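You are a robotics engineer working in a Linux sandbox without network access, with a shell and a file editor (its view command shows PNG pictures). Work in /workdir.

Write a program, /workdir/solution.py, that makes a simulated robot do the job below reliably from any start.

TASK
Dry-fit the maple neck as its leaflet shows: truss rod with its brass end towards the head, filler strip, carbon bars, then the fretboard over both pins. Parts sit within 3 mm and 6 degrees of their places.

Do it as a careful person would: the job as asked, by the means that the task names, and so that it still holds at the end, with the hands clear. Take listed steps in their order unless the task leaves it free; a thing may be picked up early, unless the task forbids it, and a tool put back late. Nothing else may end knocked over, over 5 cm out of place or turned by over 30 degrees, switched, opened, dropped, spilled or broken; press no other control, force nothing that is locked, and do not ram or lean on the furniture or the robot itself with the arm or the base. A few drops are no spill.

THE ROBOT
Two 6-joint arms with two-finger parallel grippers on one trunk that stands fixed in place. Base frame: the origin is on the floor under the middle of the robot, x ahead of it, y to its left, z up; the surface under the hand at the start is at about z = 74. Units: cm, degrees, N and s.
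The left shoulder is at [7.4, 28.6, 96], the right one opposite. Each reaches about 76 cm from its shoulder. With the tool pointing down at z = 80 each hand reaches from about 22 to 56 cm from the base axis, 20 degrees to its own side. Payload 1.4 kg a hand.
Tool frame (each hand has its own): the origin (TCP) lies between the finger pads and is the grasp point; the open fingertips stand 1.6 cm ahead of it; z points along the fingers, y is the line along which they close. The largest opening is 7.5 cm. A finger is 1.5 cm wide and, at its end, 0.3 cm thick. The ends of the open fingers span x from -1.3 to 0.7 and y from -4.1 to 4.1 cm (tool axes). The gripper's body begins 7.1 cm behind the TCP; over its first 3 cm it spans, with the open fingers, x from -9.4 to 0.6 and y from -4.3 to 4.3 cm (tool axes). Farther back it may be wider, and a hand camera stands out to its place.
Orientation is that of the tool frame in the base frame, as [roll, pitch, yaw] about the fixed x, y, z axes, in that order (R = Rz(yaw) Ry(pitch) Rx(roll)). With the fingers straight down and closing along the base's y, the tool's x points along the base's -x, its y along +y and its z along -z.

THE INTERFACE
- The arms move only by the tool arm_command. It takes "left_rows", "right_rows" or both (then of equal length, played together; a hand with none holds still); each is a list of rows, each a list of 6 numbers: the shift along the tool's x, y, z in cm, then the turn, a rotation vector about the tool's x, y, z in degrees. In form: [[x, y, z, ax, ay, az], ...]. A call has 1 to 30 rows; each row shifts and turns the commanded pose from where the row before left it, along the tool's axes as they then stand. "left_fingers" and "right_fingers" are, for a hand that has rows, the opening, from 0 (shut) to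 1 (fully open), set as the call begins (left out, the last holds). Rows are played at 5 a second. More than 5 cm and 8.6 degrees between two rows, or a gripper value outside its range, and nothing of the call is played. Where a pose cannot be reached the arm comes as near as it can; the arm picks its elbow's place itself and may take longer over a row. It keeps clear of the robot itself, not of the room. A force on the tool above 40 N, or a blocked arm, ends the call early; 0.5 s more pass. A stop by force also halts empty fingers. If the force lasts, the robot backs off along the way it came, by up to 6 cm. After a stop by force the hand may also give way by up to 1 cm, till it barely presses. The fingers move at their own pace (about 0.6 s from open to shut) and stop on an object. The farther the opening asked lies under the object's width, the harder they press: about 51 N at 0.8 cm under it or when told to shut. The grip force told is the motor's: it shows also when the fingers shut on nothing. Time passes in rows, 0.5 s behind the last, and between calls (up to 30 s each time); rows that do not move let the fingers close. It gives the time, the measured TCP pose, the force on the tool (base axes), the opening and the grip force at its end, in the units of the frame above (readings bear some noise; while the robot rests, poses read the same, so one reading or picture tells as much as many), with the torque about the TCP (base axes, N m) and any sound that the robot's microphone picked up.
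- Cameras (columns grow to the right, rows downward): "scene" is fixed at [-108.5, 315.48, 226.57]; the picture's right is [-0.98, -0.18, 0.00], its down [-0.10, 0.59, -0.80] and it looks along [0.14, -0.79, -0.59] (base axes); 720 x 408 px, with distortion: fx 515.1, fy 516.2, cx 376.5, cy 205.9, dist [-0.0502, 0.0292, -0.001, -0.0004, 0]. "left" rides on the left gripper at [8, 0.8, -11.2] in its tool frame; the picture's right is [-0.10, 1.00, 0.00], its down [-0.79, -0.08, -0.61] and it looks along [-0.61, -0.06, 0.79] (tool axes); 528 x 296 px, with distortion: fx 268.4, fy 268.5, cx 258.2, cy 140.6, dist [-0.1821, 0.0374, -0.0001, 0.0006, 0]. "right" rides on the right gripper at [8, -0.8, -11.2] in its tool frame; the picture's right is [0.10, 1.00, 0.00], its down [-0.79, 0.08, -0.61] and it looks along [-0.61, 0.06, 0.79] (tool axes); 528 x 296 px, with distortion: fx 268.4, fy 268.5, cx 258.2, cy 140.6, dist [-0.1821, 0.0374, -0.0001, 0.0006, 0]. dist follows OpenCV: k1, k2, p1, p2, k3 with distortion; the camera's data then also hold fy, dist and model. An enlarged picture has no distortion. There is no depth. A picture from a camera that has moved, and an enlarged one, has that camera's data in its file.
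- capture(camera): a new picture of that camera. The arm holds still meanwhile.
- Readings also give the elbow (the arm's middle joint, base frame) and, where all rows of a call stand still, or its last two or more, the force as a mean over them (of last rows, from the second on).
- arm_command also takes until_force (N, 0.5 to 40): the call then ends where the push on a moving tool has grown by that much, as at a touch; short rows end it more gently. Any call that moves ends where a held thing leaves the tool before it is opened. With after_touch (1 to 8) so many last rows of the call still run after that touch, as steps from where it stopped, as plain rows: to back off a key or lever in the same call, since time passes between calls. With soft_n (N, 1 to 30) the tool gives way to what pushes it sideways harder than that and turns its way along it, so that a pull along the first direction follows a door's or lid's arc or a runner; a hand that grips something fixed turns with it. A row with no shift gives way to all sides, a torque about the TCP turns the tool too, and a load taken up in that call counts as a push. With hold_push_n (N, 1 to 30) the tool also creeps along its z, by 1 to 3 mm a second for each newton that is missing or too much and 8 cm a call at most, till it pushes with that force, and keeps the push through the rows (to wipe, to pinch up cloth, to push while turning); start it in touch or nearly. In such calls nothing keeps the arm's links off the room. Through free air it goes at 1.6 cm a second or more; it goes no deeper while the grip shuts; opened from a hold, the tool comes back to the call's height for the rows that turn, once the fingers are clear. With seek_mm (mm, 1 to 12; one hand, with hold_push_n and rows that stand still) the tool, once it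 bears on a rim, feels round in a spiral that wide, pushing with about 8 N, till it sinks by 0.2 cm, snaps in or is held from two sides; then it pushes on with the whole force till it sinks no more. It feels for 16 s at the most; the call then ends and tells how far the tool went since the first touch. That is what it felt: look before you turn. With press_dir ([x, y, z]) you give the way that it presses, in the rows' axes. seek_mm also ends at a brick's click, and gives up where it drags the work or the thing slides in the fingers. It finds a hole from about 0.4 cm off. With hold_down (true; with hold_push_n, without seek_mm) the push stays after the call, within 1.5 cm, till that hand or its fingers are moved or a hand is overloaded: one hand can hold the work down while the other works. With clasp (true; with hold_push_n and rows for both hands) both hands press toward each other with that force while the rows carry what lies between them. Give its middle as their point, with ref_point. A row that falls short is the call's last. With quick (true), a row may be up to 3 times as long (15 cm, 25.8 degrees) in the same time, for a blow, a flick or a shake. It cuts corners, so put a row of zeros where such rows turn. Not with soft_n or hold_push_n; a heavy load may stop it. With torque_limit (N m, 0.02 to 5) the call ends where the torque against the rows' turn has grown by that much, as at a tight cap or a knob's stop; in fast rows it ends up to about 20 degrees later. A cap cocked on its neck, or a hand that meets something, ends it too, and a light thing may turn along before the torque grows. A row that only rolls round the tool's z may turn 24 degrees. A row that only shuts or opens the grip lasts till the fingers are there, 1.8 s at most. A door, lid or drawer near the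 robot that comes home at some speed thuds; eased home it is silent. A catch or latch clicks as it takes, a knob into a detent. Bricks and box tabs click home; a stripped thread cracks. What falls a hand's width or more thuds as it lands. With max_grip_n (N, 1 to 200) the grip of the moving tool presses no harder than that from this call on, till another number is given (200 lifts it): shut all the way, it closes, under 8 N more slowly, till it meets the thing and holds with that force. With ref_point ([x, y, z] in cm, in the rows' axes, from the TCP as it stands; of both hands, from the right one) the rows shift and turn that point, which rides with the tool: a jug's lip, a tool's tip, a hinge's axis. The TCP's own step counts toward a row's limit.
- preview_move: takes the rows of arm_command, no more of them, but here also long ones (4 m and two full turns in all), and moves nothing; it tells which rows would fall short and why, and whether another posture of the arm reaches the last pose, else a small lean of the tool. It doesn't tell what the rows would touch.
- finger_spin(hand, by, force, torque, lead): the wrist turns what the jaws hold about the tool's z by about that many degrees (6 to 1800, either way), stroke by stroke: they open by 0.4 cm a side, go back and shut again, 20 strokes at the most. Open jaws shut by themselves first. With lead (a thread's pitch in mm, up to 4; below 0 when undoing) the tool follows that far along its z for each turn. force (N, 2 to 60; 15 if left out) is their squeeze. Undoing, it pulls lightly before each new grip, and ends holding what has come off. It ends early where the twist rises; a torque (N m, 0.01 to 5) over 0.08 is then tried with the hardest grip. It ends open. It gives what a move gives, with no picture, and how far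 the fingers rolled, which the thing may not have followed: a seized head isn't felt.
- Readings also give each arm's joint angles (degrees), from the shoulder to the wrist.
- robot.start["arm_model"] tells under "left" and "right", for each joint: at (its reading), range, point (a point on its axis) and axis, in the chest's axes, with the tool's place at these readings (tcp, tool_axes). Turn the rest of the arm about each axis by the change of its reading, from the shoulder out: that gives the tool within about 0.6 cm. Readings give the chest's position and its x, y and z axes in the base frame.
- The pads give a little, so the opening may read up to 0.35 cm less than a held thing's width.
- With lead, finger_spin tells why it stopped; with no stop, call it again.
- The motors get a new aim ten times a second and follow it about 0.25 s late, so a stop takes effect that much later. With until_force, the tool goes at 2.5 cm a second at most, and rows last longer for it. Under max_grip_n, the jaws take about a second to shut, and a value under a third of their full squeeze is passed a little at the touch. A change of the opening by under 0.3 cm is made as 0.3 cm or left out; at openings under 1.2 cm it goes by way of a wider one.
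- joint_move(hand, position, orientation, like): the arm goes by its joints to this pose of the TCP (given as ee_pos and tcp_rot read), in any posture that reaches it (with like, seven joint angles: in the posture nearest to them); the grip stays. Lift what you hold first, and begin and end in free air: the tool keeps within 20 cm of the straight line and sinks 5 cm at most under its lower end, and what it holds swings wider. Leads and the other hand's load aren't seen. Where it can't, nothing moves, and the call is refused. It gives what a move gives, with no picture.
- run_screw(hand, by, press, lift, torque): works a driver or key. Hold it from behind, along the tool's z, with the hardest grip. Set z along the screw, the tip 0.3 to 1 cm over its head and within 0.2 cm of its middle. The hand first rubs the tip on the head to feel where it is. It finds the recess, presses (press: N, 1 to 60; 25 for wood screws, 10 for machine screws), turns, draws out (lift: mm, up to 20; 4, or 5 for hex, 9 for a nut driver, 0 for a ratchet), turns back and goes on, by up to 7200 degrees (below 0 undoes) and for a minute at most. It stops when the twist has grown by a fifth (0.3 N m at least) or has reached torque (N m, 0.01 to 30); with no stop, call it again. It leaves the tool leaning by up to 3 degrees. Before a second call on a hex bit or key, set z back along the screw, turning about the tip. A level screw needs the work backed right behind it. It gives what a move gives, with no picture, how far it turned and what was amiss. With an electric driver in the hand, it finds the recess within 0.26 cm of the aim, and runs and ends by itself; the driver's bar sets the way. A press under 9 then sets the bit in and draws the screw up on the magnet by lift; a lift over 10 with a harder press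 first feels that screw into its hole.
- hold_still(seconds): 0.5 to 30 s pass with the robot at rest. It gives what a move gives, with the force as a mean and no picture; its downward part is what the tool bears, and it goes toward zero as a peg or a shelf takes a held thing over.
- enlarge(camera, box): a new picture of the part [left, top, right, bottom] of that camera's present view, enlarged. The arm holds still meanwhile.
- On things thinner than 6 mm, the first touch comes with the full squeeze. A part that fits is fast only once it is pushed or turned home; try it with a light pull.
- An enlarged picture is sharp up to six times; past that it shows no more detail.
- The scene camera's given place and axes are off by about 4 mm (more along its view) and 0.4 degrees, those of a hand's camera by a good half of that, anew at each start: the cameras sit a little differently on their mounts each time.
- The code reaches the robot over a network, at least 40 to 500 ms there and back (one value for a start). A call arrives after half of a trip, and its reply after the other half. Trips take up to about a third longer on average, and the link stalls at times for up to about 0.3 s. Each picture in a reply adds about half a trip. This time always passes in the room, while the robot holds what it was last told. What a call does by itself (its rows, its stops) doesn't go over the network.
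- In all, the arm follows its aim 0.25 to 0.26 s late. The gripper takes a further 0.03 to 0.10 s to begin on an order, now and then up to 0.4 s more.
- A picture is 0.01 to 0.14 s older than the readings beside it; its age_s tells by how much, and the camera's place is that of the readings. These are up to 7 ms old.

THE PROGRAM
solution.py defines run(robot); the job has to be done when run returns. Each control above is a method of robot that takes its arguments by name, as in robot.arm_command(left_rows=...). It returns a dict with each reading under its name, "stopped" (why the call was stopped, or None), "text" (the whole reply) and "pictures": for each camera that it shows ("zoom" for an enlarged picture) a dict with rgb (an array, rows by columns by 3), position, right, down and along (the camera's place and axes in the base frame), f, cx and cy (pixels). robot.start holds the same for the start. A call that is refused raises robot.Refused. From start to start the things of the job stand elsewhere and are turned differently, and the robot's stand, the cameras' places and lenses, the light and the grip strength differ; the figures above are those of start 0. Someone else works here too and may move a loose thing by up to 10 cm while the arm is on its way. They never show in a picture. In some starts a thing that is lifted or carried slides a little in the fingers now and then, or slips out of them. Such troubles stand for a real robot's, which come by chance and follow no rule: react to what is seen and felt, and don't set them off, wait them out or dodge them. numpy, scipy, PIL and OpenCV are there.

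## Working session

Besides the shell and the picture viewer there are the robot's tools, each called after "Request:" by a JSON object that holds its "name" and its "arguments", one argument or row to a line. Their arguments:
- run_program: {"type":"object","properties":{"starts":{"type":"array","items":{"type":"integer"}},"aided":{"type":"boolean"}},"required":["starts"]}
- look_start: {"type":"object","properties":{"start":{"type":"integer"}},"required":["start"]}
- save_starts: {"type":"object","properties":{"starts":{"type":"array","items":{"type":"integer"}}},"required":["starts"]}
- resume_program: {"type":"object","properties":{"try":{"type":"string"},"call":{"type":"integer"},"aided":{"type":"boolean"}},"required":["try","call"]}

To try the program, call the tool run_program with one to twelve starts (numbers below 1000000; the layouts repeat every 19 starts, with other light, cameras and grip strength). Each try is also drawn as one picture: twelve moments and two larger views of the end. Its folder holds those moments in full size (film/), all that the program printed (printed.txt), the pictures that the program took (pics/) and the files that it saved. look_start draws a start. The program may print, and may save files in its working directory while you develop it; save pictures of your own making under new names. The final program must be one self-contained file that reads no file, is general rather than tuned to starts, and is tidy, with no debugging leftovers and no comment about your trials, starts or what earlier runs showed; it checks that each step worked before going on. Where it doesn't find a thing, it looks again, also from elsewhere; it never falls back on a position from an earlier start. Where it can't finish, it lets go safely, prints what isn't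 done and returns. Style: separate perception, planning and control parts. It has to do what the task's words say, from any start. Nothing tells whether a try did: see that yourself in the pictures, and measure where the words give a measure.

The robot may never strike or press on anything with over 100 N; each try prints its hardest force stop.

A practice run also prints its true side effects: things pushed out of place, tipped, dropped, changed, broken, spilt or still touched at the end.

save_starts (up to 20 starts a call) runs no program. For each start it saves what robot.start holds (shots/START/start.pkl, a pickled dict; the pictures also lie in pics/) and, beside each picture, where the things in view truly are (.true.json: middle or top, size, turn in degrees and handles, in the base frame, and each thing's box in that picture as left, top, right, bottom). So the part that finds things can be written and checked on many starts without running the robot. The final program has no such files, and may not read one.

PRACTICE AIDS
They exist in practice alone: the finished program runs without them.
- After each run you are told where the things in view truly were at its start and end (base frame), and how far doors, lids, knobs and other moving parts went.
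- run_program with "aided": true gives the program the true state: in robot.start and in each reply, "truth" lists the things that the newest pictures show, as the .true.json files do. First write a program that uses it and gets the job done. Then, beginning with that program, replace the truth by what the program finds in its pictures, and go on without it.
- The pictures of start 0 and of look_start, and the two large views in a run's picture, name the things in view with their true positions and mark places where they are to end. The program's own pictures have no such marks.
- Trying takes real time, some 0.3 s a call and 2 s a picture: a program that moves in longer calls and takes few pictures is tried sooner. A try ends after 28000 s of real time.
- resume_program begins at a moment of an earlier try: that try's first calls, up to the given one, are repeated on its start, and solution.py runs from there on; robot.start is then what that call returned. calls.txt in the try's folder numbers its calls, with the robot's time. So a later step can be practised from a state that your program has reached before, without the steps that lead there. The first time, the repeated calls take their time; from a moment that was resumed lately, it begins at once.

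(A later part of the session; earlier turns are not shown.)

```bash
cd /workdir; sed -n 540,1075p solution.py
```

```text
class Body:
    """A rigid thing. Its pose is anchor, in its holder's tool axes or the base's, changed by a twist of the state."""

    def __init__(self, name, kind, shapes, size=(0, 0, 0), seat=(0, 0, 0), depth=0.0, balance=0.0):
        self.name, self.kind, self.size = name, kind, size
        self.shapes = shapes               # upright, and overturned if that makes a difference
        self.set_overturned(False)
        self.seat = np.array(seat, float)  # where its origin belongs, in the neck's axes
        self.depth = depth                 # how far the fingertips reach down its sides
        self.balance = balance             # the x of its centre of mass
        self.anchor, self.holder, self.slot = None, None, None
        self.fitted = False
        self.disturbed = False             # something has gone wrong with it, so it may lie anyhow
        self.last_place = None             # where it was when it got lost
        self.source = None                 # the pose of its holder's tool as that took it up from where it lay

    def set_overturned(self, overturned):
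        """An overturned board lies face down, a strip on its side. Shape, size and frame then go by the upper face."""
        self.overturned, self.shape = overturned, self.shapes[int(overturned)]
        self.length, self.width, self.height = self.size
        if overturned and self.kind != "board":
            self.width, self.height = self.height, self.width

    def axis(self, count=15):
        return np.linspace(-0.5, 0.5, count)[:, None] * self.length * X_AXIS

    def end_patch(self, end, span):
        """Points round one end of the body, and so far along it."""
        return np.array([(end * (self.length / 2 - x), y, 0) for x in np.linspace(-2.5, span, 8) for y in (-3.2, 3.2)])


class ArmState:
    """What the robot reports of one arm, and where its errors lie in the state."""

    SIZE = 30

    def __init__(self, start, hand, first):
        self.hand, self.chain = hand, Chain(start, hand)
        self.offsets, self.sag, self.play, self.slack, self.mount = (
            slice(k, k + 6) for k in range(first, first + self.SIZE, 6))
        self.side = np.zeros(6)  # the way that each joint last turned
        self.read(start)
        self.picture = self.lens = Picture(start["pictures"][hand])
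        self.told_mount = inverse(self.told) @ self.picture.told_pose
        self.tips = Body("fingertips", "fingertips", [fingertip_shape()])
        self.tips.anchor, self.tips.holder = np.eye(4), hand

    def read(self, reply):
        turn = Rotation.from_euler("xyz", reply[self.hand + "_tcp_rot"], degrees=True).as_matrix()
        self.told = frame(reply[self.hand + "_ee_pos"], turn)
        self.motors = rad(reply[self.hand + "_joint angles"])[Chain.MOVING]
        self.gap = reply[self.hand + "_finger_gap"]


class Belief:
    OFFSET = rad([2.0, 1.5, 1.5, 3.0, 3.0, 3.0])        # joint zero errors
    SAG = rad([0.0, 0.17, 0.1, 0.3, 0.5, 0.0])          # bending for each N m of weight
    SAG_DOUBT = rad([0.01, 0.15, 0.2, 0.5, 1.0, 0.3])
    SLACK = rad([0.2, 0, 0, 0, 0.03, 0.03])             # how far a link stays behind its motor
    SLACK_DOUBT = rad([0.08, 0.01, 0.01, 0.01, 0.08, 0.08])
    PLAY = rad([0.13, 0.08, 0.1, 0.15, 0.15, 0.18])     # the part that changes from move to move
    MOUNT = np.r_[0.2, 0.2, 0.3, rad([0.3] * 3)]

    def __init__(self, start, bodies):
        self.arms = {hand: ArmState(start, hand, ArmState.SIZE * k) for k, hand in enumerate(HANDS)}
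        self.bodies = bodies
        for k, body in enumerate(bodies):
            body.slot = slice(2 * ArmState.SIZE + 6 * k, 2 * ArmState.SIZE + 6 * k + 6)
        self.state = np.zeros(bodies[-1].slot.stop)
        self.spread = np.eye(len(self.state))
        for arm in self.arms.values():
            self.state[arm.sag], self.state[arm.slack] = self.SAG, self.SLACK
            for slot, doubt in ((arm.offsets, self.OFFSET), (arm.sag, self.SAG_DOUBT), (arm.play, self.PLAY),
                                (arm.slack, self.SLACK_DOUBT), (arm.mount, self.MOUNT)):
                self.spread[slot, slot] = np.diag(doubt ** 2)

    def saved(self):
        return self.state.copy(), self.spread.copy()

    def restore(self, saved):
        self.state, self.spread = (values.copy() for values in saved)

    # ---- the arms

    def read(self, reply):
        for arm in self.arms.values():
            before = arm.motors
            arm.read(reply)
            self.shake(arm.hand, np.exp(-np.abs(arm.motors - before).max() / rad(3)))

    def shake(self, hand, kept, scale=1):
        """Keeps only this share of what is known of the arm's play."""
        play = self.arms[hand].play
        self.state[play] *= kept
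        self.spread[play] *= kept
        self.spread[:, play] *= kept
        self.spread[play, play] += np.diag((1 - kept ** 2) * (scale * self.PLAY) ** 2)

    def joints(self, hand):
        """The arm's posture: the motors' readings without the slack."""
        arm = self.arms[hand]
        return arm.motors - self.state[arm.slack] * arm.side

    def true_joints(self, hand, joints=None):
        arm = self.arms[hand]
        joints = self.joints(hand) if joints is None else joints
        return joints + self.state[arm.offsets] + self.state[arm.play] + self.state[arm.sag] * arm.chain.weight_torques(joints)

    def tool(self, hand):
        arm = self.arms[hand]
        true, read = arm.chain.forward(np.array([self.true_joints(hand), arm.motors]))
        return true @ inverse(read) @ arm.told

    def mount(self, hand):
        arm = self.arms[hand]
        return arm.told_mount @ frame(*self.state[arm.mount].reshape(2, 3))

    def camera(self, hand):
        return self.tool(hand) @ self.mount(hand)

    def tool_rates(self, hand):
        """The twist of the tool, about the base's origin, for each entry of the state."""
        arm = self.arms[hand]
        rates, twists = np.zeros((6, len(self.state))), arm.chain.twists(self.true_joints(hand))
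        rates[:, arm.offsets] = rates[:, arm.play] = twists
        rates[:, arm.sag] = twists * arm.chain.weight_torques(arm.motors)
        rates[:, arm.slack] = -twists * arm.side
        return rates

    # ---- the things

    def local(self, body):
        return body.anchor @ frame(*self.state[body.slot].reshape(2, 3)) if body.slot else body.anchor

    def pose(self, body):
        return self.tool(body.holder) @ self.local(body) if body.holder else self.local(body)

    def body_rates(self, body):
        rates = self.tool_rates(body.holder) if body.holder else np.zeros((6, len(self.state)))
        if body.slot:
            rates[:, body.slot] += adjoint(self.pose(body))
        return rates

    def held(self, hand):
        return [body for body in self.bodies if body.holder == hand]

    def thickness(self, hand):
        """How thick a thing the fingers hold; the pads give a little."""
        return self.arms[hand].gap + 0.12

    def feel(self, hand, body):
        """The fingers' opening tells whether a strip in them is upright or on its side."""
        if body.kind in ("rod", "bar") and abs(self.thickness(hand) - body.height) < 0.06:
            body.set_overturned(not body.overturned)
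            self.loosen(body, (0, 0, 0.15, 0, 0, 0))

    def in_fingers(self, hand, body):
        return self.thickness(hand) > 0.95 * body.width - 0.18

    def put(self, body, pose, doubt):
        """Forgets what was known of the body; it is now thought to lie at pose."""
        body.anchor, body.holder = pose, None
        self.state[body.slot] = self.spread[body.slot] = self.spread[:, body.slot] = 0
        self.loosen(body, doubt)

    def forget(self, body):
        if body.anchor is not None:
            body.last_place = self.pose(body)[:3, 3]
        body.anchor, body.holder, body.fitted, body.disturbed = None, None, False, True
        body.set_overturned(False)

    def reframe(self, body, change):
        """The body has not moved, but its frame has by this change."""
        rates = np.eye(len(self.state))
        rates[body.slot, body.slot] = adjoint(inverse(change))
        self.spread = rates @ self.spread @ rates.T
        body.anchor, self.state[body.slot] = self.local(body) @ change, 0

    def loosen(self, body, doubt):
        """The body may have moved by about so many cm along and degrees round its own axes. A held strip cannot roll."""
        free = (1, 1, 1, body.holder is None or body.kind == "board", 1, 1)
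        self.spread[body.slot, body.slot] += np.diag((np.r_[doubt[:3], rad(doubt[3:])] * free) ** 2 + 1e-10)

    def hand_over(self, body, holder):
        """From now on the body moves with this hand, or (None) stays where it is."""
        pose, rates = self.pose(body), self.body_rates(body)
        change = np.eye(len(self.state))
        change[body.slot] = adjoint(inverse(pose)) @ (rates - self.tool_rates(holder) if holder else rates)
        self.spread = change @ self.spread @ change.T
        body.anchor, body.holder = inverse(self.tool(holder)) @ pose if holder else pose, holder
        self.state[body.slot] = 0

    def learn(self, rates, surprise, doubt):
        """Takes in a measurement that is linear in the state."""
        gain = self.spread @ rates.T @ np.linalg.inv(rates @ self.spread @ rates.T + np.diag(np.square(doubt)))
        self.state = self.state + gain @ surprise
        self.spread = self.spread - gain @ rates @ self.spread

    # ---- pictures

    def take(self, hand, data):
        arm = self.arms[hand]
        arm.picture = Picture(data)
        arm.told = arm.picture.told_pose @ inverse(arm.told_mount)
        return arm.picture

    def recall(self, hand, pictures):
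        """Goes through pictures that the hand took since the last move, making each its last picture."""
        for picture in filter(None, pictures):
            self.arms[hand].picture = picture
            yield

    def hider(self, hand, bodies=()):
        """A test of which points, in the axes of this hand's camera, are covered by the robot or by these things."""
        camera = self.camera(hand)
        solids = [(self.pose(body), solid, 0.03) for body in bodies for solid in body.shape.solids]
        solids.append((np.eye(4), BEAM, 0.5))
        for arm in self.arms.values():
            tool, margin = self.tool(arm.hand), 0.15 if arm.hand == hand else 0.4
            solids.append((tool, GRIPPER_BODY, margin))
            solids += [(tool @ frame(side * arm.gap / 2 * Y_AXIS), solid, margin)
                       for side in FINGERS for solid in FINGERS[side]]
        solids = [(inverse(pose) @ camera, solid, margin) for pose, solid, margin in solids]

        balls = np.concatenate([arm.chain.balls(self.true_joints(arm.hand))[:Chain.LINK_BALLS + 5 * (arm.hand != hand)]
                                for arm in self.arms.values()])
        centres = apply(inverse(camera), balls[:, :3])

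        def hidden(points):
            nearest = np.clip(unit(points) @ centres.T, 0, np.linalg.norm(points, axis=1, keepdims=True))
            by_arms = ((centres ** 2).sum(axis=1) - 2 * nearest * (unit(points) @ centres.T) + nearest ** 2 < balls[:, 3] ** 2)
            by_solids = [solid.blocks(pose[:3, 3], apply(pose, points), margin) for pose, solid, margin in solids]
            return by_arms.any(axis=1) | np.any(by_solids, axis=0)
        return hidden

    def relative(self, hand, body):
        """The body's pose in the camera's axes, and its twist there for each entry of the state."""
        pose, camera = self.pose(body), self.camera(hand)
        rates = self.body_rates(body) - self.tool_rates(hand)
        rates[:, self.arms[hand].mount] -= adjoint(camera)
        return inverse(camera) @ pose, adjoint(inverse(pose)) @ rates

    def match(self, hand, body, slide=0.0):
        """Seeks the body's edges in the hand's last picture, as far out as it is in doubt."""
        pose, rates = self.relative(hand, body)
        spread = rates @ self.spread @ rates.T + np.diag([slide ** 2, 0, 0, 0, 0, 0]) + 1e-9 * np.eye(6)
        others = [other for other in self.bodies if other is not body and other.anchor is not None and not other.fitted]
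        hidden = self.hider(hand, others) if body.slot else lambda points: np.zeros(len(points), bool)
        return fit_shape(self.arms[hand].picture, body.shape, pose, spread, hidden)[1]

    def absorb(self, hand, body, samples):
        """Corrects the estimate by matched edges."""
        before = self.state
        for round_ in range(5):
            pose, rates = self.relative(hand, body)
            miss = samples.found - samples.offsets_at(pose)
            weights = samples.weights / (1 + (miss / (2 * samples.error)) ** 2) if round_ > 1 else samples.weights
            moves = samples.rates_at(pose)
            information = samples.information(weights, moves)
            wanted = moves.T @ (weights * samples.share / samples.error ** 2 * miss)
            gain = self.spread @ rates.T @ np.linalg.inv(np.eye(6) + information @ rates @ self.spread @ rates.T)
            self.state = before + gain @ (wanted + information @ rates @ (self.state - before))
        self.spread = self.spread - gain @ information @ rates @ self.spread
        self.spread = (self.spread + self.spread.T) / 2
        # A large correction spoils the linear picture of what has been measured before; that counts as more play.
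        jolt = max(np.abs(self.state - before)[arm.offsets].max() for arm in self.arms.values())
        for arm in self.arms.values():
            self.spread[arm.play, arm.play] += (0.15 * jolt) ** 2 * np.eye(6)

    def observe(self, hand, body, enough):
        """Fits the body in the hand's last picture, and tells what of it is there; None if it is out of view."""
        samples = self.match(hand, body)
        if samples is None:
            return None
        if samples.quality < enough:
            return ABSENT
        if body.kind != "neck" and samples.end_quality < 0.7:
            slid = self.match(hand, body, 1.0)
            if slid is not None and slid.quality >= enough and slid.end_quality > max(0.55, samples.end_quality + 0.2):
                self.loosen(body, (1.0, 0, 0, 0, 0, 0))
                samples = slid
        if samples.end_quality < 0.5:
            samples.weights = samples.weights * samples.long
        self.absorb(hand, body, samples)
        return SIDES if np.isnan(samples.end_quality) else WHOLE if samples.end_quality >= 0.5 else ENDLESS


# ======================================================================================
# Perception 3: finding the things in a view from above, made from the pictures
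# ======================================================================================

def table_colour(colours):
    """The green table's among these log colours, or None. Taken relative to it, colours lose the light's tint."""
    green = (colours[..., 1] > colours[..., 0] - 0.02) & (colours @ [0.5, -1, 0.5] < -0.1)
    return np.median(colours[green], axis=0) if green.sum() > 500 else None


class TopView:
    """Log colours of the table as seen from above, for things at a given height. Rows go along y, columns along x."""

    CELL = 0.23
    OVER_FLOOR = 0.6  # a part's top is taken to be this high over what it lies on
    CORNER = np.array([5.0, -72.0])
    SHAPE = (628, 348)

    def __init__(self, height):
        rows, columns = np.indices(self.SHAPE)
        self.points = np.dstack([self.CORNER + self.CELL * np.dstack([columns, rows]), np.full(self.SHAPE, height)])
        self.colour = np.zeros((*self.SHAPE, 3), np.float32)
        self.detail = np.zeros(self.SHAPE, np.float32)

    def add(self, picture, camera, hidden):
        """Each place keeps the colour of the picture that shows it in most detail."""
        points = apply(inverse(camera), self.points)
        pixels = picture.project(points)
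        coarse = points[2::4, 2::4]
        covered = hidden(coarse.reshape(-1, 3)).reshape(coarse.shape[:2])
        covered = cv2.resize(covered.astype(np.float32), self.SHAPE[::-1]) > 0
        detail = picture.focal[0] * (camera[2, 3] - self.points[0, 0, 2]) / (points ** 2).sum(axis=2)
        detail *= picture.contains(pixels, 1) & ~covered & (detail > 2.6)
        colour = np.log(picture.colours(pixels) + 10)
        table, better = table_colour(colour[detail > 0]), detail > self.detail
        if table is not None:
            self.colour[better], self.detail[better] = colour[better] - table, detail[better]

    def colours_at(self, pose, points):
        cells = np.rint((apply(pose, points)[:, 1::-1] - self.CORNER[::-1]) / self.CELL).astype(int)
        return self.colour[tuple(np.clip(cells, 0, np.subtract(self.SHAPE, 1)).T)]

    def resemblance(self, kind, pose, length):
        """How well the colours along a long part at this pose suit its kind, as far as they show; from 0 to 1."""
        x, y = np.meshgrid(np.linspace(-0.5, 0.5, 60) * length, np.array([-1, 0, 1]) * self.CELL)
        colours = self.colours_at(pose, np.c_[x.ravel(), y.ravel(), np.zeros(x.size)]).reshape(*x.shape, 3)
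        seen = colours.any(axis=2).all(axis=0)
        return (likeness(kind, *np.moveaxis(colours, 2, 0)).max(axis=0) * seen).sum() / max(seen.sum(), 30)

    def sweep(self, pattern, length, count):
        """The best places for a long straight thing, as (score, pose); pattern rates its cross-section from 0 to 1."""
        seen = (self.detail > 0).astype(np.float32)
        if not seen.any():
            return []
        centre, radius = cv2.minEnclosingCircle(cv2.convexHull(cv2.findNonZero(seen)))
        size, cells = 2 * int(radius) + 41, int(length / self.CELL) | 1
        found = []
        for angle in rad(np.arange(0, 180, 1.5)):
            turn = rotation(angle * Z_AXIS)[:2, :2]
            warp = np.c_[turn, centre - turn @ [size // 2, size // 2]]
            values, known = (cv2.warpAffine(layer, warp, (size, size), flags=cv2.INTER_LINEAR | cv2.WARP_INVERSE_MAP)
                             for layer in (self.colour, seen))
            rating = np.clip(pattern(*cv2.split(cv2.blur(values, (5, 1)))), 0, 1)
            rating = (cv2.dilate(rating, np.ones((3, 1))) - 0.4) * (cv2.erode(known, np.ones((7, 5))) > 0.99)
            inner, outer = (cv2.boxFilter(rating, -1, (n, 1), normalize=False) for n in (cells, cells + 16))
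            score = cv2.blur((2 * inner - outer) / (0.6 * cells), (3, 3))
            for _ in range(count):
                _, top, _, (column, row) = cv2.minMaxLoc(score)
                score[max(row - 7, 0):row + 8] = -1
                place = self.CORNER + self.CELL * warp @ [column, row, 1]
                found.append((top, frame((*place, self.points[0, 0, 2]), angle * Z_AXIS)))
        best = []
        for score, pose in sorted(found, key=lambda item: -item[0]):
            if score > 0.15 and len(best) < count and not any(overlap(pose, other, length) for _, other in best):
                best.append((score, pose))
        return best


def overlap(pose, other, length):
    """Whether two long things would lie along one another."""
    points = apply(inverse(other) @ pose, np.linspace(-0.5, 0.5, 21)[:, None] * length * X_AXIS)
    return ((np.abs(points[:, 1]) < 1.1) & (np.abs(points[:, 0]) < length / 2)).mean() > 0.3


def reversed_pose(pose):
    return pose @ frame(turn=np.pi * Z_AXIS)


def aside(layer, cells):
    return np.roll(layer, cells, axis=0)


def ridge(layer, cells=5):
    return layer - np.maximum(aside(layer, cells), aside(layer, -cells))


def likeness(kind, red, green, blue):
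    """How well log colours, relative to the table's, suit this kind of part; from 0 to 1."""
    redder, bluer, scatter = {"rod": (-0.3, 0.66, 0.42), "filler": (0.68, -0.12, 0.12), "bar": (0.19, 0.16, 0.1),
                              "board": (0.48, 0.04, 0.1)}[kind]
    return np.exp(-0.5 * (np.hypot(red - green - redder, blue - green - bluer) / scatter) ** 4)


def neck_pattern(red, green, blue):
    """Three dark channels between four bright lands."""
    groove = ridge(-(red + green) / 2, 3)
    return np.minimum(groove, np.minimum(aside(groove, 6), aside(groove, -6))) / 0.15


def rod_pattern(red, green, blue):
    return np.minimum(ridge(blue - red), blue - red - 0.15) / 0.25


def filler_pattern(red, green, blue):
    return np.minimum(ridge(red - green), red - green - 0.25) / 0.2


def bar_pattern(red, green, blue):
    """Black, or grey where it mirrors the light, and not the shaded side of something coloured."""
    colour = cv2.dilate(np.maximum(red - green - 0.5, blue - red - 0.45), np.ones((5, 1)))
    return np.minimum(np.maximum(ridge(-green) / 0.25, ridge(blue - green) / 0.09), -colour / 0.08)


def board_pattern(red, green, blue):
    tint = (red + blue) / 2 - green
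    inside = np.minimum(aside(tint, 8), aside(tint, -8))
    return np.minimum(inside - np.maximum(aside(tint, 16), aside(tint, -16)) + 0.04, inside - 0.12) / 0.12


def fallen_board_pattern(red, green, blue):
    """It may lean, or be half hidden, and so look narrow."""
    return cv2.blur(cv2.erode(likeness("board", red, green, blue), np.ones((5, 1))), (1, 9)) / 0.6


def candidates(view, kind, ahead=X_AXIS):
    """The poses at which a thing of this kind may lie, the likeliest first. It points ahead unless it shows otherwise."""
    pattern, length, count, least = {
        "neck": (neck_pattern, 37.2, 2, 0.15), "rod": (rod_pattern, 38.1, 2, 0.4), "filler": (filler_pattern, 40.6, 3, 0.4),
        "bar": (bar_pattern, 37.0, 6, 0.4), "board": (board_pattern, NECK_LENGTH, 2, 0.35),
        "fallen board": (fallen_board_pattern, NECK_LENGTH, 1, 0.35)}[kind]
    poses = [pose if pose[:3, 0] @ ahead > 0 else reversed_pose(pose)
             for score, pose in view.sweep(pattern, length, count) if score > least]
    patch = np.array([(x, y, 0) for x in (-0.3, 0, 0.3) for y in (-0.3, 0, 0.3)])

    def brass(pose):
        return np.sort(view.colours_at(pose, 2 * patch + (NUT_X - SLEEVE_X) * X_AXIS) @ YELLOWER)[-3:].mean()

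    def dots(pose):
        return np.mean([view.colours_at(pose, patch + (*dot, 0))[:, 2].max() for dot in DOTS])

    if kind == "rod":
        poses = [reversed_pose(pose) if brass(reversed_pose(pose)) > brass(pose) + 0.2 else pose for pose in poses]
        return [pose @ frame(-SLEEVE_X * X_AXIS) for pose in poses]
    if kind == "board":
        return [max(pose, reversed_pose(pose), key=dots) for pose in poses]
    return poses


# ======================================================================================
# Perception 4: how a fallen part lies
# ======================================================================================

class CrossSection:
    """Votes of pictures from several sides on a long part's roll, z and y at one place along it.

    Places in the section are complex numbers, y + z j, in the axes of a level pose on the table.
    """

    CELL, ROLLS = 0.04, rad(np.arange(-90, 90, 5))

    def __init__(self, part, pose):
        self.kind, self.pose = part.kind, pose
        half = 2.2 + part.width / 2
        self.places = np.arange(-half, half, self.CELL) + 1j * np.arange(-0.5, 6, self.CELL)[:, None]
        corners = np.array([1, 1, -1, -1]) * part.width / 2 + np.array([1j, -1j, -1j, 1j]) * part.height / 2
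        self.corners = np.outer(np.exp(1j * self.ROLLS), corners)
        self.votes = np.tile(np.float32(-0.1 * self.places.real ** 2), (len(self.ROLLS), 1, 1))

    def points(self, places, x=0.0):
        return apply(self.pose, np.stack(np.broadcast_arrays(x, places.real, places.imag), axis=-1))

    def at(self, layer, shift):
        """The layer's values this far from each place."""
        warp = np.c_[np.eye(2), (shift.real / self.CELL, shift.imag / self.CELL)]
        return cv2.warpAffine(np.float32(layer), warp, layer.shape[::-1], flags=cv2.INTER_LINEAR | cv2.WARP_INVERSE_MAP)

    def keep_out_of(self, solids, pose):
        """Rules out the places at which the part would reach into the table, or into these solids at this pose."""
        points = apply(inverse(pose), self.points(self.places))
        gap = np.min([self.places.imag, *(solid.distance(points) for solid in solids)], axis=0)
        for votes, corners in zip(self.votes, self.corners):
            votes -= 10 * np.clip(-0.1 - np.min([self.at(gap, corner) for corner in corners], axis=0), 0, 1)

    def add(self, picture, camera, hidden, table):
        """A picture votes for edges at the part's corners, for its colour between them, and for other colours beyond."""
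        eye = complex(*(inverse(self.pose) @ camera)[1:3, 3])
        ahead, across = 2j - eye, np.arange(-7, 7, 0.02)
        lines = self.points(2j + 1j * ahead / abs(ahead) * across, np.linspace(-2, 2, 15)[:, None])
        pixels = picture.project(apply(inverse(camera), lines))
        colours = np.log(np.median(picture.colours(pixels), axis=0) + 10) - table
        step = np.linalg.norm(np.roll(colours, 3, axis=0) - np.roll(colours, -3, axis=0), axis=1)
        peaks = (step >= cv2.dilate(step, np.ones((9, 1))).ravel()) * step ** 2 / (step ** 2 + 0.2 ** 2)
        edges = np.minimum(np.convolve(peaks, np.exp(-0.5 * (np.arange(-12, 13) / 4) ** 2), "same"), 1)

        rays = (self.places - eye) / ahead
        lines = np.minimum(np.searchsorted(across, rays.imag / rays.real * abs(ahead)), len(across) - 1)
        coarse = apply(inverse(camera), self.points(self.places[2::4, 2::4] + 0.25j))
        covered = cv2.resize(np.float32(hidden(coarse.reshape(-1, 3)).reshape(coarse.shape[:2])), lines.shape[::-1])
        seen = picture.contains(pixels, 3).all(axis=0)[lines] & (covered < 0.5)
        edges, like = ((values[lines] - 0.4) * seen for values in (edges, likeness(self.kind, *colours.T)))
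        for votes, corners in zip(self.votes, self.corners):
            sighted = corners / ahead * abs(ahead)
            first, last, nearest = sighted.imag.argmin(), sighted.imag.argmax(), sighted.real.argmin()
            beyond = 0.16 * np.exp(1j * np.angle(corners[last] - corners[first]))
            votes += self.at(edges, corners[first]) + self.at(edges, corners[last])
            votes += sum(self.at(like, place) for place in np.linspace(corners[first], corners[last], 11)[1:-1]) / 6
            votes -= 0.4 * (self.at(like, corners[first] - beyond) + self.at(like, corners[last] + beyond))
            if np.abs(sighted[[first, last]].imag - sighted[nearest].imag).min() > 0.1:
                votes += np.maximum(self.at(edges, corners[nearest]), 0)

    def joined(self, section):
        """The pose of the part's middle that this section and a like one farther along agree on best; None if on none."""
        rows, columns = round(2.2 / self.CELL), round(1 / self.CELL)  # how far apart the two places may be
        window = np.ones((2 * rows + 1, 2 * columns + 1), np.uint8)
        askew = 2 * (np.abs(self.ROLLS) > rad(50)) if self.kind == "board" else np.minimum(np.abs(np.sin(2 * self.ROLLS)), 0.5) * 4.4
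        votes = self.votes + [cv2.dilate(layer, window) for layer in section.votes] - askew[:, None, None]
        if votes.max() < 5.2:
            return None
        roll, *cell = np.unravel_index(votes.argmax(), votes.shape)
        apart = (self.places - self.places[tuple(cell)]) / self.CELL
        partner = np.where((np.abs(apart.real) < columns + 0.5) & (np.abs(apart.imag) < rows + 0.5), section.votes[roll], -np.inf)
        near, far = self.points(self.places[tuple(cell)]), section.points(self.places.flat[partner.argmax()])
        x, y, z = unit(far - near)
        return frame((near + far) / 2, Rotation.from_euler("xyz", (self.ROLLS[roll], -np.arcsin(z), np.arctan2(y, x))).as_matrix())


def attitudes(part, middle):
    """The ways in which the part may lie with its cross-section like this: whether overturned, and its middle's pose."""
    if part.kind == "board":
        return list(itertools.product((False, True), (middle, reversed_pose(middle))))
    roll = roll_of(middle)
    on_side = abs(roll) > rad(45 if part.kind == "filler" else 65)
    return [(on_side and part.kind != "filler", middle @ frame(turn=on_side * -np.sign(roll) * np.pi / 2 * X_AXIS))]


# ======================================================================================
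# Planning: postures, routes, viewpoints and grips
```

```bash
cd /workdir; sed -n 1075,1445p solution.py
```

```text
# Planning: postures, routes, viewpoints and grips
# ======================================================================================

SPARES = (2.2, 1.4, 0.8)  # the fingers come down on a part so much wider than it is; less where room is short
LEAST_SPARE = 0.45        # and no more than this after they have come to stand on something beside it
PASS_GAP = 8.0            # a hand that takes a part over or gives it up stands off this far
HOOK_GAP = 0.6            # shut fingers that are to pull on an edge come down this far behind it


def other(hand):
    return HANDS[hand == "left"]


def grid(*ranges):
    return [values.ravel() for values in np.meshgrid(*ranges, indexing="ij")]


class Planner:
    def __init__(self, belief, neck):
        self.belief, self.neck = belief, neck
        self.guard_gap = 2.7  # the robot stops an arm whose spheres come about this near the other's
        self.trunk_guard = -1.8  # or so near the trunk; the spheres are generous
        self.failed = {hand: [] for hand in HANDS}  # the postures of grips that did not work

    # ---- postures

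    def posture(self, hand, tool):
        """The posture at which the tool truly has this pose; NaN where it is out of reach."""
        chain = self.belief.arms[hand].chain
        joints = true = chain.inverse(tool)
        for _ in range(2):
            joints = joints + true - self.belief.true_joints(hand, joints)
        usable = (chain.room(joints).min(axis=-1) > 0) & (true[..., 2] > chain.low[2] - rad(5))
        return np.where(usable[..., None], joints, np.nan)

    def strain(self, hand, joints):
        """A cost that rises near the joints' limits and near the trunk; infinite for postures that cannot be used."""
        chain = self.belief.arms[hand].chain
        gap = np.nan_to_num(self.trunk_gap(chain.balls(joints)), nan=self.trunk_guard)
        cost = np.exp(-chain.room(joints) / rad([8, 8, 7, 5, 8, 5])) @ [1, 1, 6, 1, 1, 1] + np.exp(-gap)
        return np.where(gap > self.trunk_guard, cost, np.inf)

    def parked(self, hand):
        return self.posture(hand, frame((28, 28 if hand == "left" else -28, 97), pointing_down(0)))

    def out_of_the_way(self, hand, others):
        """Postures high up at the arm's own side, the best first, that leave room for the other arm at any of its."""
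        x, y, z, facing, lean = grid((18, 23, 28), (22, 28, 34, 40), (97, 103), rad([-30, 0, 30]), rad([0, 25]))
        joints = self.posture(hand, pose_of(pointing_down(facing, lean), np.c_[x, y if hand == "left" else -y, z]))
        joints = joints[np.isfinite(self.strain(hand, joints))]
        joints = joints[self.room_gap(self.balls(hand, joints)) > 0]
        cost = self.strain(hand, joints) + 3 * np.exp(-self.arm_gap(hand, joints, others) / 2)
        return joints[np.argsort(cost + np.abs(joints - self.parked(hand)).max(axis=1))]

    def small_step(self, hand, points, shift, tolerance, wrist_only=False):
        """Joint turns that shift a held part's end (x, y, z) and its middle (y, z), given in the neck's axes.

        Each turn errs by a share of itself. The shoulder and the elbow also stick and jump, most when they turn back,
        so they take part only where the other joints alone would do worse. The part's roll is left nearly free.
        """
        arm = self.belief.arms[hand]
        twists, axes = arm.chain.twists(self.belief.true_joints(hand)), self.belief.pose(self.neck)[:3, :3].T
        at_end, at_middle = (axes @ (twists[:3] - skew(point) @ twists[3:]) for point in points)
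        rates = np.r_[at_end, at_middle[1:], axes[:1] @ twists[3:]] / np.r_[tolerance, rad(2.5)][:, None]
        wanted, effect = np.r_[np.divide(shift, tolerance), np.zeros(7)], np.linalg.norm(rates, axis=0)
        options = []
        for sticky in ([(0, 0)] if wrist_only else itertools.product((0, 1), repeat=2)):
            system = np.r_[rates * np.r_[1, sticky, 1, 1, 1], np.diag(0.08 * effect)]
            turns = np.linalg.lstsq(system, wanted, rcond=None)[0]
            jumps = (effect * rad(np.where(turns * arm.side < 0, 0.3, 0.15)))[1:3] * sticky
            options.append((np.sum((system @ turns - wanted) ** 2) + jumps @ jumps, turns))
        return min(options, key=lambda option: option[0])[1]

    # ---- room

    def balls(self, hand, joints=None):
        """Spheres round the arm and what it holds."""
        chain, true = self.belief.arms[hand].chain, self.belief.true_joints(hand, joints)
        balls = [chain.balls(true)]
        for body in self.belief.held(hand):
            centres = apply(chain.forward(true) @ self.belief.local(body), body.axis())
            balls.append(np.concatenate([centres, np.full_like(centres[..., :1], 1 + body.width / 2)], axis=-1))
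        return np.concatenate(balls, axis=-2)

    def arm_gap(self, hand, joints, others, count=None):
        """The spare room between this arm at each posture and the other arm (its first count spheres) at any of its.

        It has to be there both truly and by the readings, which the robot's own guard goes by.
        """
        read, others_read = self.belief.arms[hand].chain.balls(joints), self.belief.arms[other(hand)].chain.balls(others)
        read[..., :9, 3] += 1.4  # the arms' links count as thicker there
        others_read[..., :9, 3] += 1.4
        return np.minimum(clearance(self.balls(hand, joints), self.balls(other(hand), others)[..., :count, :]) - 0.7,
                          clearance(read, others_read) - self.guard_gap)

    @staticmethod
    def own_gap(balls):
        """How far a held part stays from the links of its own arm."""
        apart = balls[..., Chain.BALLS:, None, :3] - balls[..., None, :Chain.LINK_BALLS, :3]
        return np.linalg.norm(apart, axis=-1).min(axis=(-2, -1), initial=np.inf) - 6

    @staticmethod
    def trunk_gap(balls):
        """How far the forearm and all beyond it stay from the trunk, and the hand from its own shoulder."""
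        hand = balls[..., Chain.LINK_BALLS:Chain.BALLS, None, :]
        folded = np.linalg.norm(hand[..., :3] - balls[..., None, :3, :3], axis=-1) - hand[..., 3] - 7
        gaps = [solid.distance(balls[..., 8:, :3]) - balls[..., 8:, 3] for solid in TRUNK]
        return np.minimum(np.min(gaps, axis=(0, -1)), folded.min(axis=(-2, -1)))

    def outward(self):
        """The sign of the neck's y on the side away from the robot."""
        return -np.sign(inverse(self.belief.pose(self.neck))[1, 3])

    def room_gap(self, balls):
        """How far the spheres stay above the things, and short of the leaflet and of the room beyond the head."""
        if self.neck.anchor is None:
            return (balls[..., 2] - balls[..., 3]).min(axis=-1) - TABLE_Z - 10
        x, y, z = np.moveaxis(apply(inverse(self.belief.pose(self.neck)), balls[..., 6:, :3]), -1, 0)
        return (np.minimum(np.minimum(z - 3.5, 14 - self.outward() * y), 39 - x) - balls[..., 6:, 3]).min(axis=-1)

    def hand_gap(self, tools, opening):
        """How far the fingers and the camera stay from the neck and its jig at these tool poses. They may graze the table."""
        outline = [np.linspace(*solid.corners.reshape(2, 4, 3), 3).reshape(-1, 3) + side * opening / 2 * Y_AXIS
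                   for side in FINGERS for solid in FINGERS[side]]
        points = apply(inverse(self.belief.pose(self.neck)) @ tools, np.concatenate([*outline, HAND_CAMERA.corners]))
        gaps = [points[..., 2] + NECK_HEIGHT + 0.25, *(solid.distance(points) for solid in self.neck.shape.solids)]
        return np.min(gaps, axis=(0, -1), initial=np.inf)

    def tightness(self, part, tools):
        """A cost for the lack of room round the part at these tool poses, and how much wider than it to open there."""
        gaps = np.array([self.hand_gap(tools, part.width + spare) for spare in SPARES])
        costs = np.where(gaps > 0.02, 4 * np.exp(-np.abs(gaps) / 0.12), np.inf) + np.array([[0], [1], [2.5]])
        return costs.min(axis=0), np.take(SPARES, costs.argmin(axis=0))

    def route(self, hand, goal):
        """Postures that lead to the goal clear of the other arm, the trunk and the room; None if there are none."""
        here, chain = self.belief.joints(hand), self.belief.arms[hand].chain
        tools = chain.forward(self.belief.true_joints(hand, np.array([here, goal])))
        ups = list(self.posture(hand, frame((-4, 0, 6)) @ tools))
        ways = [[], ups[:1], ups[1:], ups]
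        if self.belief.held(hand):  # a long part turns round high up, in the open
            places = apply(self.belief.pose(self.neck), [(x, self.outward() * y, 16) for y in (-8, -4, -12) for x in (0, -8, 8)])
            ways += [list(self.posture(hand, pose_of(tools[:, :3, :3], place))) for place in places]
        else:
            ways += [[self.parked(hand)], [ups[0], self.parked(hand), ups[1]]]
        for way in ways:
            way = np.array([here, *way, goal])
            if np.isnan(way).any():
                continue
            joints = np.linspace(way[:-1], way[1:], 14, axis=1).reshape(-1, 6)
            balls, arm_gaps = self.balls(hand, joints), self.arm_gap(hand, joints, self.belief.joints(other(hand)))
            gaps = np.array([self.trunk_gap(balls), self.trunk_gap(chain.balls(joints)), self.room_gap(balls), self.own_gap(balls)])
            if (arm_gaps.min() > min(0, arm_gaps[0] - 0.3)
                    and (gaps.min(axis=1) > np.minimum(0, np.minimum(gaps[:, 0], gaps[:, -1]) - 0.7)).all()):
                return list(way[1:])
        return None

    # ---- viewpoints

    def viewpoints(self, hand, targets, bearings, others, distance, elevation):
        """Postures, the best first, whose camera sees the first two targets, and if possible the others.

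        They stay in sight at any of the other arm's postures.
        """
        far, high, around, aside, tilt = grid(distance * np.array([1, 1.15, 1.35, 1.6, 1.9]), rad(np.arange(25, 76, 10)),
                                              rad(np.arange(0, 360, 15)), rad([-24, -12, 0, 12, 24]), rad([14, 19, 24]))
        off = np.abs((around[:, None] - bearings + np.pi) % (2 * np.pi) - np.pi).min(axis=1)
        cost = 2 * (far / distance - 1) + np.abs(high - rad(elevation)) / rad(30) + (off / rad(50)) ** 2 + np.abs(aside)
        eyes = targets[0] + far[:, None] * np.c_[np.cos(high) * np.cos(around), np.cos(high) * np.sin(around), np.sin(high)]
        turns = pointing_down(around + np.pi + aside, np.arctan(np.cos(aside) / np.tan(high)) - tilt)
        mount, lens = self.belief.mount(hand), self.belief.arms[hand].lens
        tools = pose_of(turns, eyes - turns @ mount[:3, 3])
        pixels = lens.project(apply(inverse(tools @ mount), targets))
        past_fingers = pixels[..., 1] < lens.project(apply(inverse(mount), (TIP_X[1], 0, TIP_Z)))[1]
        unseen = ~(lens.contains(pixels, 14) & past_fingers).T
        joints = self.posture(hand, tools)
        cost += self.strain(hand, joints) + np.abs(np.nan_to_num(joints) - self.belief.joints(hand)).max(axis=1) / 8
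        cost[unseen[:2].any(axis=0)] = np.inf
        best = np.argsort(cost)[:min(np.isfinite(cost).sum(), 1500)]
        avoid = self.balls(other(hand), others)[..., :Chain.BALLS, :]
        sights = [np.linspace(eyes[best], target, 10, axis=1)[:, :-1] for target in targets]
        blocked = np.array([clearance(np.dstack([sight, 0 * sight[..., :1]]), avoid) < -1 for sight in sights])
        blocked |= unseen[:, best] | [BEAM.blocks(target, eyes[best], 1) for target in targets]
        wood, to_neck = self.neck.shape.solids[0], inverse(self.belief.pose(self.neck))
        blocked |= [wood.blocks(target, apply(to_neck, eyes[best]), 0) & (wood.distance(target) > 0.1)
                    for target in apply(to_neck, targets)]
        gap = self.arm_gap(hand, joints[best], others)
        cost = cost[best] + 0.5 * blocked.sum(axis=0) + np.exp(1 - gap)
        good = (self.room_gap(self.balls(hand, joints[best])) > 0) & (gap > 1) & ~blocked[0]
        return joints[best[good]][np.argsort(cost[good])]

    # ---- grips

    @staticmethod
    def grips(part, x, facing, lean, roll, depth):
        """Tool poses in the part's frame, at which the higher fingertip reaches this deep below the part's top."""
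        turns = pointing_down(facing, lean, roll)
        tip = turns @ [np.mean(TIP_X), 0, TIP_Z]
        corner = np.abs(turns[:, 2, 0]) * np.ptp(TIP_X) / 2
        tip_z = corner - depth - part.width / 2 * np.abs(np.tan(roll))
        pad = tip - turns[:, :, 2] * ((tip_z + part.depth / 2) / turns[:, 2, 2])[:, None]
        return pose_of(turns, np.c_[x - pad[:, 0], -pad[:, 1], tip_z - tip[:, 2]])

    @staticmethod
    def righting(part, pose):
        """How a strip that leans far over is to turn about its lowest edge, in its own frame, as the pads close on it."""
        roll = roll_of(pose)
        edge = np.array([0, -np.sign(roll) * part.width / 2, -part.height])
        return turned_about(edge, rotation((np.clip(roll, -rad(25), rad(25)) - roll) * X_AXIS))

    def seat_cost(self, part, hand, grips):
        """How hard it is for the hand to set the part on its seat with each of these grips; over 8 if it cannot."""
        seat = self.belief.pose(self.neck) @ frame((*part.seat[:2], 0))
        joints = self.posture(hand, np.array([seat, raised(seat, 5)]) @ grips[:, None])
        # An arm that reaches along the neck has the least fine control over a part's place along it.
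        along = unit((seat[:3, 3] - self.belief.arms[hand].chain.points[0]) * [1, 1, 0]) @ seat[:3, 0]
        cost = along ** 4 + np.minimum(self.strain(hand, joints), 10).sum(axis=1) / 2
        return cost + 3 * np.exp(np.fmin(rad(35) - joints[:, 0, 2], 0) / rad(12))  # fine steps need a bent elbow

    def reaches_seat(self, part):
        seat = self.belief.pose(self.neck) @ frame((*part.seat[:2], 0.5))
        return not np.isnan(self.posture(part.holder, seat @ inverse(self.belief.local(part)))).any()

    def choose_grip(self, part, pose):
        """The cost, hand and grip that take the part at this pose with most ease, and can set it on its seat if any can.

        The board may lie beyond the reach of a square grip, so askew ones count too, at a price. They go as deep as
        the table allows, and serve only to bring it nearer. An overturned part is taken off its middle, which leaves
        room for the other hand.
        """
        wide = part.kind == "board"
        shifts, yaws, rolls = ((np.arange(-6, 7, 2), np.arange(-9, 10, 3), np.arange(-10, 11, 2.5)) if wide
                               else (np.arange(-10, 11, 2), [0], [-6, 0, 6]))
        facing, lean, shift, yaw, roll = grid((0, np.pi), rad(np.arange(-25, 41, 5)), shifts, rad(yaws), rad(rolls))
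        askew = wide & ((roll != 0) | (yaw != 0))  # a strip just rolls along with the pads
        depth = np.where(askew, 0.9, part.depth)
        grips = self.grips(part, part.balance + shift, facing + yaw, lean, roll, depth)
        tips = apply(pose @ grips, [(x, side * (part.width / 2 + 0.7), TIP_Z) for x in TIP_X for side in (-1, 1)])
        too_deep = wide * np.maximum(TABLE_Z + 0.15 - 0.3 * abs(roll_of(pose)) - tips[..., 2].min(axis=1), 0)
        grips[:, 2, 3] += too_deep
        lack = np.maximum(part.depth - depth + too_deep, 0)
        price = (lean / rad(35)) ** 2 + 2 * askew + np.where(lack < 0.25, 8 * lack, np.inf)
        price += np.abs(yaw) / rad(2.5) + np.abs(roll) / rad(4) + (roll / rad(7)) ** 4 / 3
        if part.overturned:
            price += np.abs(shift * np.cos(facing) + (4 if wide else 8)) / 2 + np.maximum(-lean - rad(10), 0) / rad(5)
        else:
            price += np.abs(shift) / 1.5 if wide else np.abs(shift) / 5 + np.maximum(np.abs(shift) - 4, 0) * 0.8
        best = (np.inf, None, None)
        for hand in HANDS:
            joints = self.posture(hand, pose @ grips)
            cost = price + self.strain(hand, joints) + np.fmax(rad(40) - joints[:, 2], 0) / rad(2.5)
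            for tried in self.failed[hand]:
                cost += 1.5 * np.exp(-np.linalg.norm(joints - tried, axis=1) / rad(20))
            chosen = np.argsort(cost)[:min(np.isfinite(cost).sum(), 600)]
            cost[chosen] += self.tightness(part, pose @ grips[chosen])[0]
            chosen = chosen[np.argsort(cost[chosen])[:min(np.isfinite(cost[chosen]).sum(), 150)]]
            if len(chosen):
                cost = cost[chosen] + np.minimum(self.strain(hand, self.posture(hand, raised(pose, 3) @ grips[chosen])), 3) / 2
                cost += (self.seat_cost(part, other(hand), grips[~askew]).min() if part.overturned
                         else self.seat_cost(part, hand, grips[chosen]))
                best = min(best, (cost.min(), hand, grips[chosen[cost.argmin()]]), key=lambda item: item[0])
        return best

    def choose_pass(self, part):
        """How the other hand can take a held part over in the air, upright.

        Gives the holder's posture, the change from the part's frame to its upright one, and the new grip in that.
        """
        giver, taker, held = part.holder, other(part.holder), inverse(self.belief.local(part))
        angles = [0] if not part.overturned else [180] if part.kind == "board" else [-90, 90]
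        facing, lean, shift, angle = grid((0, np.pi), rad(np.arange(-10, 41, 10)), np.arange(-8, 9, 2), rad(angles))
        changes = pose_of(rotation(np.outer(angle, X_AXIS)), -part.height / 2 * Z_AXIS) @ frame(part.size[2] / 2 * Z_AXIS)
        grips = self.grips(part, part.balance + shift, facing, lean, 0 * lean, part.depth)
        hands = [np.concatenate([apply(tools, Chain.HAND_BALLS[:, :3]), np.tile(Chain.HAND_BALLS[:, 3:], (len(tools), 1, 1))], -1)
                 for tools in (changes @ grips, held[None])]
        spare = clearance(*hands) - self.guard_gap
        price = np.abs(shift) / 3 + (lean / rad(45)) ** 2 + self.seat_cost(part, taker, grips) / 2 + 2 * np.exp(-spare)
        chosen = np.argsort(price)[:24]

        x, y, z, yaw, roll = grid((32, 38, 44), np.arange(-21, 22, 7), (88, 94), rad(np.arange(0, 360, 15)), rad(np.arange(-120, 121, 20)))
        poses = pose_of(rotation(np.outer(yaw, Z_AXIS)) @ rotation(np.outer(roll, X_AXIS)), np.c_[x, y, z])
        holds = self.posture(giver, poses[:, None] @ np.array([held, raised(held, PASS_GAP)]))
        cost, balls = self.strain(giver, holds).sum(axis=1), self.balls(giver, holds[:, 0])
        usable = (cost < 4) & (np.min([self.room_gap(balls), self.trunk_gap(balls), self.own_gap(balls)], axis=0) > 0)
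        poses, holds, cost = poses[usable], holds[usable, 0], cost[usable]
        takes = self.posture(taker, poses[:, None] @ (changes @ grips)[chosen])
        cost = cost[:, None] + price[chosen] + np.exp(1 - self.belief.arms[taker].chain.room(takes) / rad(10)).sum(axis=-1)

        options = []
        for place, k in zip(*np.unravel_index(np.argsort(cost, axis=None)[:3000], cost.shape)):
            if len(options) >= 100:
                break
            change, grip = changes[chosen[k]], grips[chosen[k]]
            way = self.posture(taker, poses[place] @ change @ np.array([grip, raised(grip, PASS_GAP)]))
            if np.isfinite(self.strain(taker, way)).all() and self.room_gap(self.balls(taker, way)).min() > 0:
                gap = min(self.arm_gap(taker, way[0], holds[place], Chain.BALLS), self.arm_gap(taker, way[1], holds[place]) + 1)
                options += [(cost[place, k] + 3 * np.exp(-gap), holds[place], change, grip)] if gap > 0.8 else []
        return min(options, key=lambda option: option[0])[1:] if options else None

    def choose_swing(self, board):
        """Where to pull on the board's far edge, and its pose afterwards, if that makes it easier to take.

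        Pulled on one side, it swings about its rest's support on the other, till its end is close to the jig.
        """
        pose = self.belief.pose(board)
        cost, swing = self.choose_grip(board, pose)[0] - 0.5, (None, None)
        if cost < 2.5 or np.abs(apply(pose, PINS)[:, 2] - board.height - TABLE_Z - REST_HEIGHT).max() > 0.35:
            return swing
        far = -np.sign(inverse(pose)[1, 3])
        for side in (-1, 1):
            swung = pose @ turned_about(-side * SUPPORT_X * X_AXIS, rotation(np.outer(rad(np.arange(1, 17)), -0.5 * side * far * Z_AXIS)))
            ends = apply(inverse(self.belief.pose(self.neck)) @ swung, [(20 * side, -far * (2.63 - 0.28 * side), 0)])[:, 0]
            for new_pose in swung[np.abs(ends[:, 1]) > JIG_HALF_WIDTH + 0.1][-1:]:
                new_cost = self.choose_grip(board, new_pose)[0]
                if new_cost < cost:
                    cost, swing = new_cost, ((9 * side, far * (2.63 - 0.13 * side)), new_pose)
        return swing

    def choose_hook(self, board, point):
        """The hand, and the pose in the board's frame, at which the shut fingers stand just behind this point of its edge."""
        facing, yaw, lean, roll = grid((0, np.pi), rad(np.arange(-30, 31, 10)), rad(np.arange(-30, 31, 6)), rad(np.arange(-40, 41, 4)))
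        turns, far = pointing_down(facing + yaw, lean, roll), np.sign(point[1])
        ends = np.array([FINGERS[side][0].corners.reshape(2, 4, 3) for side in FINGERS])
        outline = np.linspace(ends[:, 0], ends[:, 1], 12).reshape(-1, 3) @ np.swapaxes(turns, 1, 2)
        height = -0.9 - outline[..., 2].min(axis=1)
        inner = np.where(outline[..., 2] + height[:, None] < 0, far * outline[..., 1], np.inf).min(axis=1)
        hooks = pose_of(turns, np.c_[point[0] - TIP_Z * turns[:, 0, 2], point[1] + far * (HOOK_GAP - inner), height])
        bulk = np.r_[FINGERS[1][-1].corners, FINGERS[-1][-1].corners, GRIPPER_BODY.corners, HAND_CAMERA.corners]
        price = (lean / rad(30)) ** 2 + (roll / rad(22)) ** 2 + (yaw / rad(30)) ** 2
        price[apply(hooks, bulk)[..., 2].min(axis=1) < 1] = np.inf
        return self.cheapest(board, hooks, price)

    def choose_touch(self, place, asides):
        """The hand, and its pose in the neck's frame, that bring the fingertips to this place, or so far to one side of it.

        They close across the neck. The hand that belongs to that end of the neck is preferred.
        """
        neck, (x, y, z) = self.belief.pose(self.neck), place
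        facing, lean, aside = grid((0, np.pi), rad(np.arange(-20, 46, 5)), asides)
        touches = pose_of(np.eye(3), np.outer(y + aside, Y_AXIS)) @ self.grips(self.neck, x, facing, lean, 0 * lean, -z)
        fitness = np.array([[np.sign(x) * self.belief.arms[hand].chain.points[0] @ neck[:3, 0] / 30] for hand in HANDS])
        return self.cheapest(self.neck, touches, (lean / rad(35)) ** 2 - fitness)

    def choose_drag(self, strip, aside):
        """The hand, and the pose in the strip's frame, at which the shut fingertips are just over it, a little to this side."""
        pose = self.belief.pose(strip)
        facing, lean, roll, shift = grid((0, np.pi), rad(np.arange(-20, 31, 10)), rad(np.arange(-24, 25, 6)), (-6, -3, 0, 3, 6))
        top = frame(np.clip(roll_of(pose) / rad(30), -1, 1) * strip.width / 2 * Y_AXIS, -roll_of(pose) * X_AXIS)
        touches = top @ frame(0.1 * (aside @ (pose @ top)[:3, 1]) * Y_AXIS) @ self.grips(strip, shift, facing, lean, roll, -0.3)
        gap = self.hand_gap(raised(pose, -0.3) @ touches, 0)
        price = (lean / rad(25)) ** 2 + (roll / rad(15)) ** 2 + np.abs(shift) / 6 + 3 * np.exp(-gap / 0.12)
        return self.cheapest(strip, touches, price)

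    def cheapest(self, body, tools, price):
        """The hand, and the one of these tool poses in the body's frame, with the least price and strain."""
        costs = price + np.array([self.strain(hand, self.posture(hand, self.belief.pose(body) @ tools)) for hand in HANDS])
        hand, index = np.unravel_index(costs.argmin(), costs.shape)
        return (HANDS[hand], tools[index]) if np.isfinite(costs.min()) else (None, None)

    def over(self, hand, tool, height):
        """A posture about this far over a tool pose, drawn in toward the shoulder if the arm would be too straight."""
        inward, shifts = unit((self.belief.arms[hand].chain.points[0] - tool[:3, 3]) * [1, 1, 0]), np.arange(0, 3, 0.1)
        joints = self.posture(hand, pose_of(np.eye(3), height * Z_AXIS + shifts[:, None] * inward) @ tool)
        return joints[np.argmax(joints[:, 2] > np.where(shifts < 0.2 * height - 0.3, rad(42), 0))]


# ======================================================================================
# Control: moving the arms and taking pictures
# ======================================================================================

class Trouble(Exception):
```

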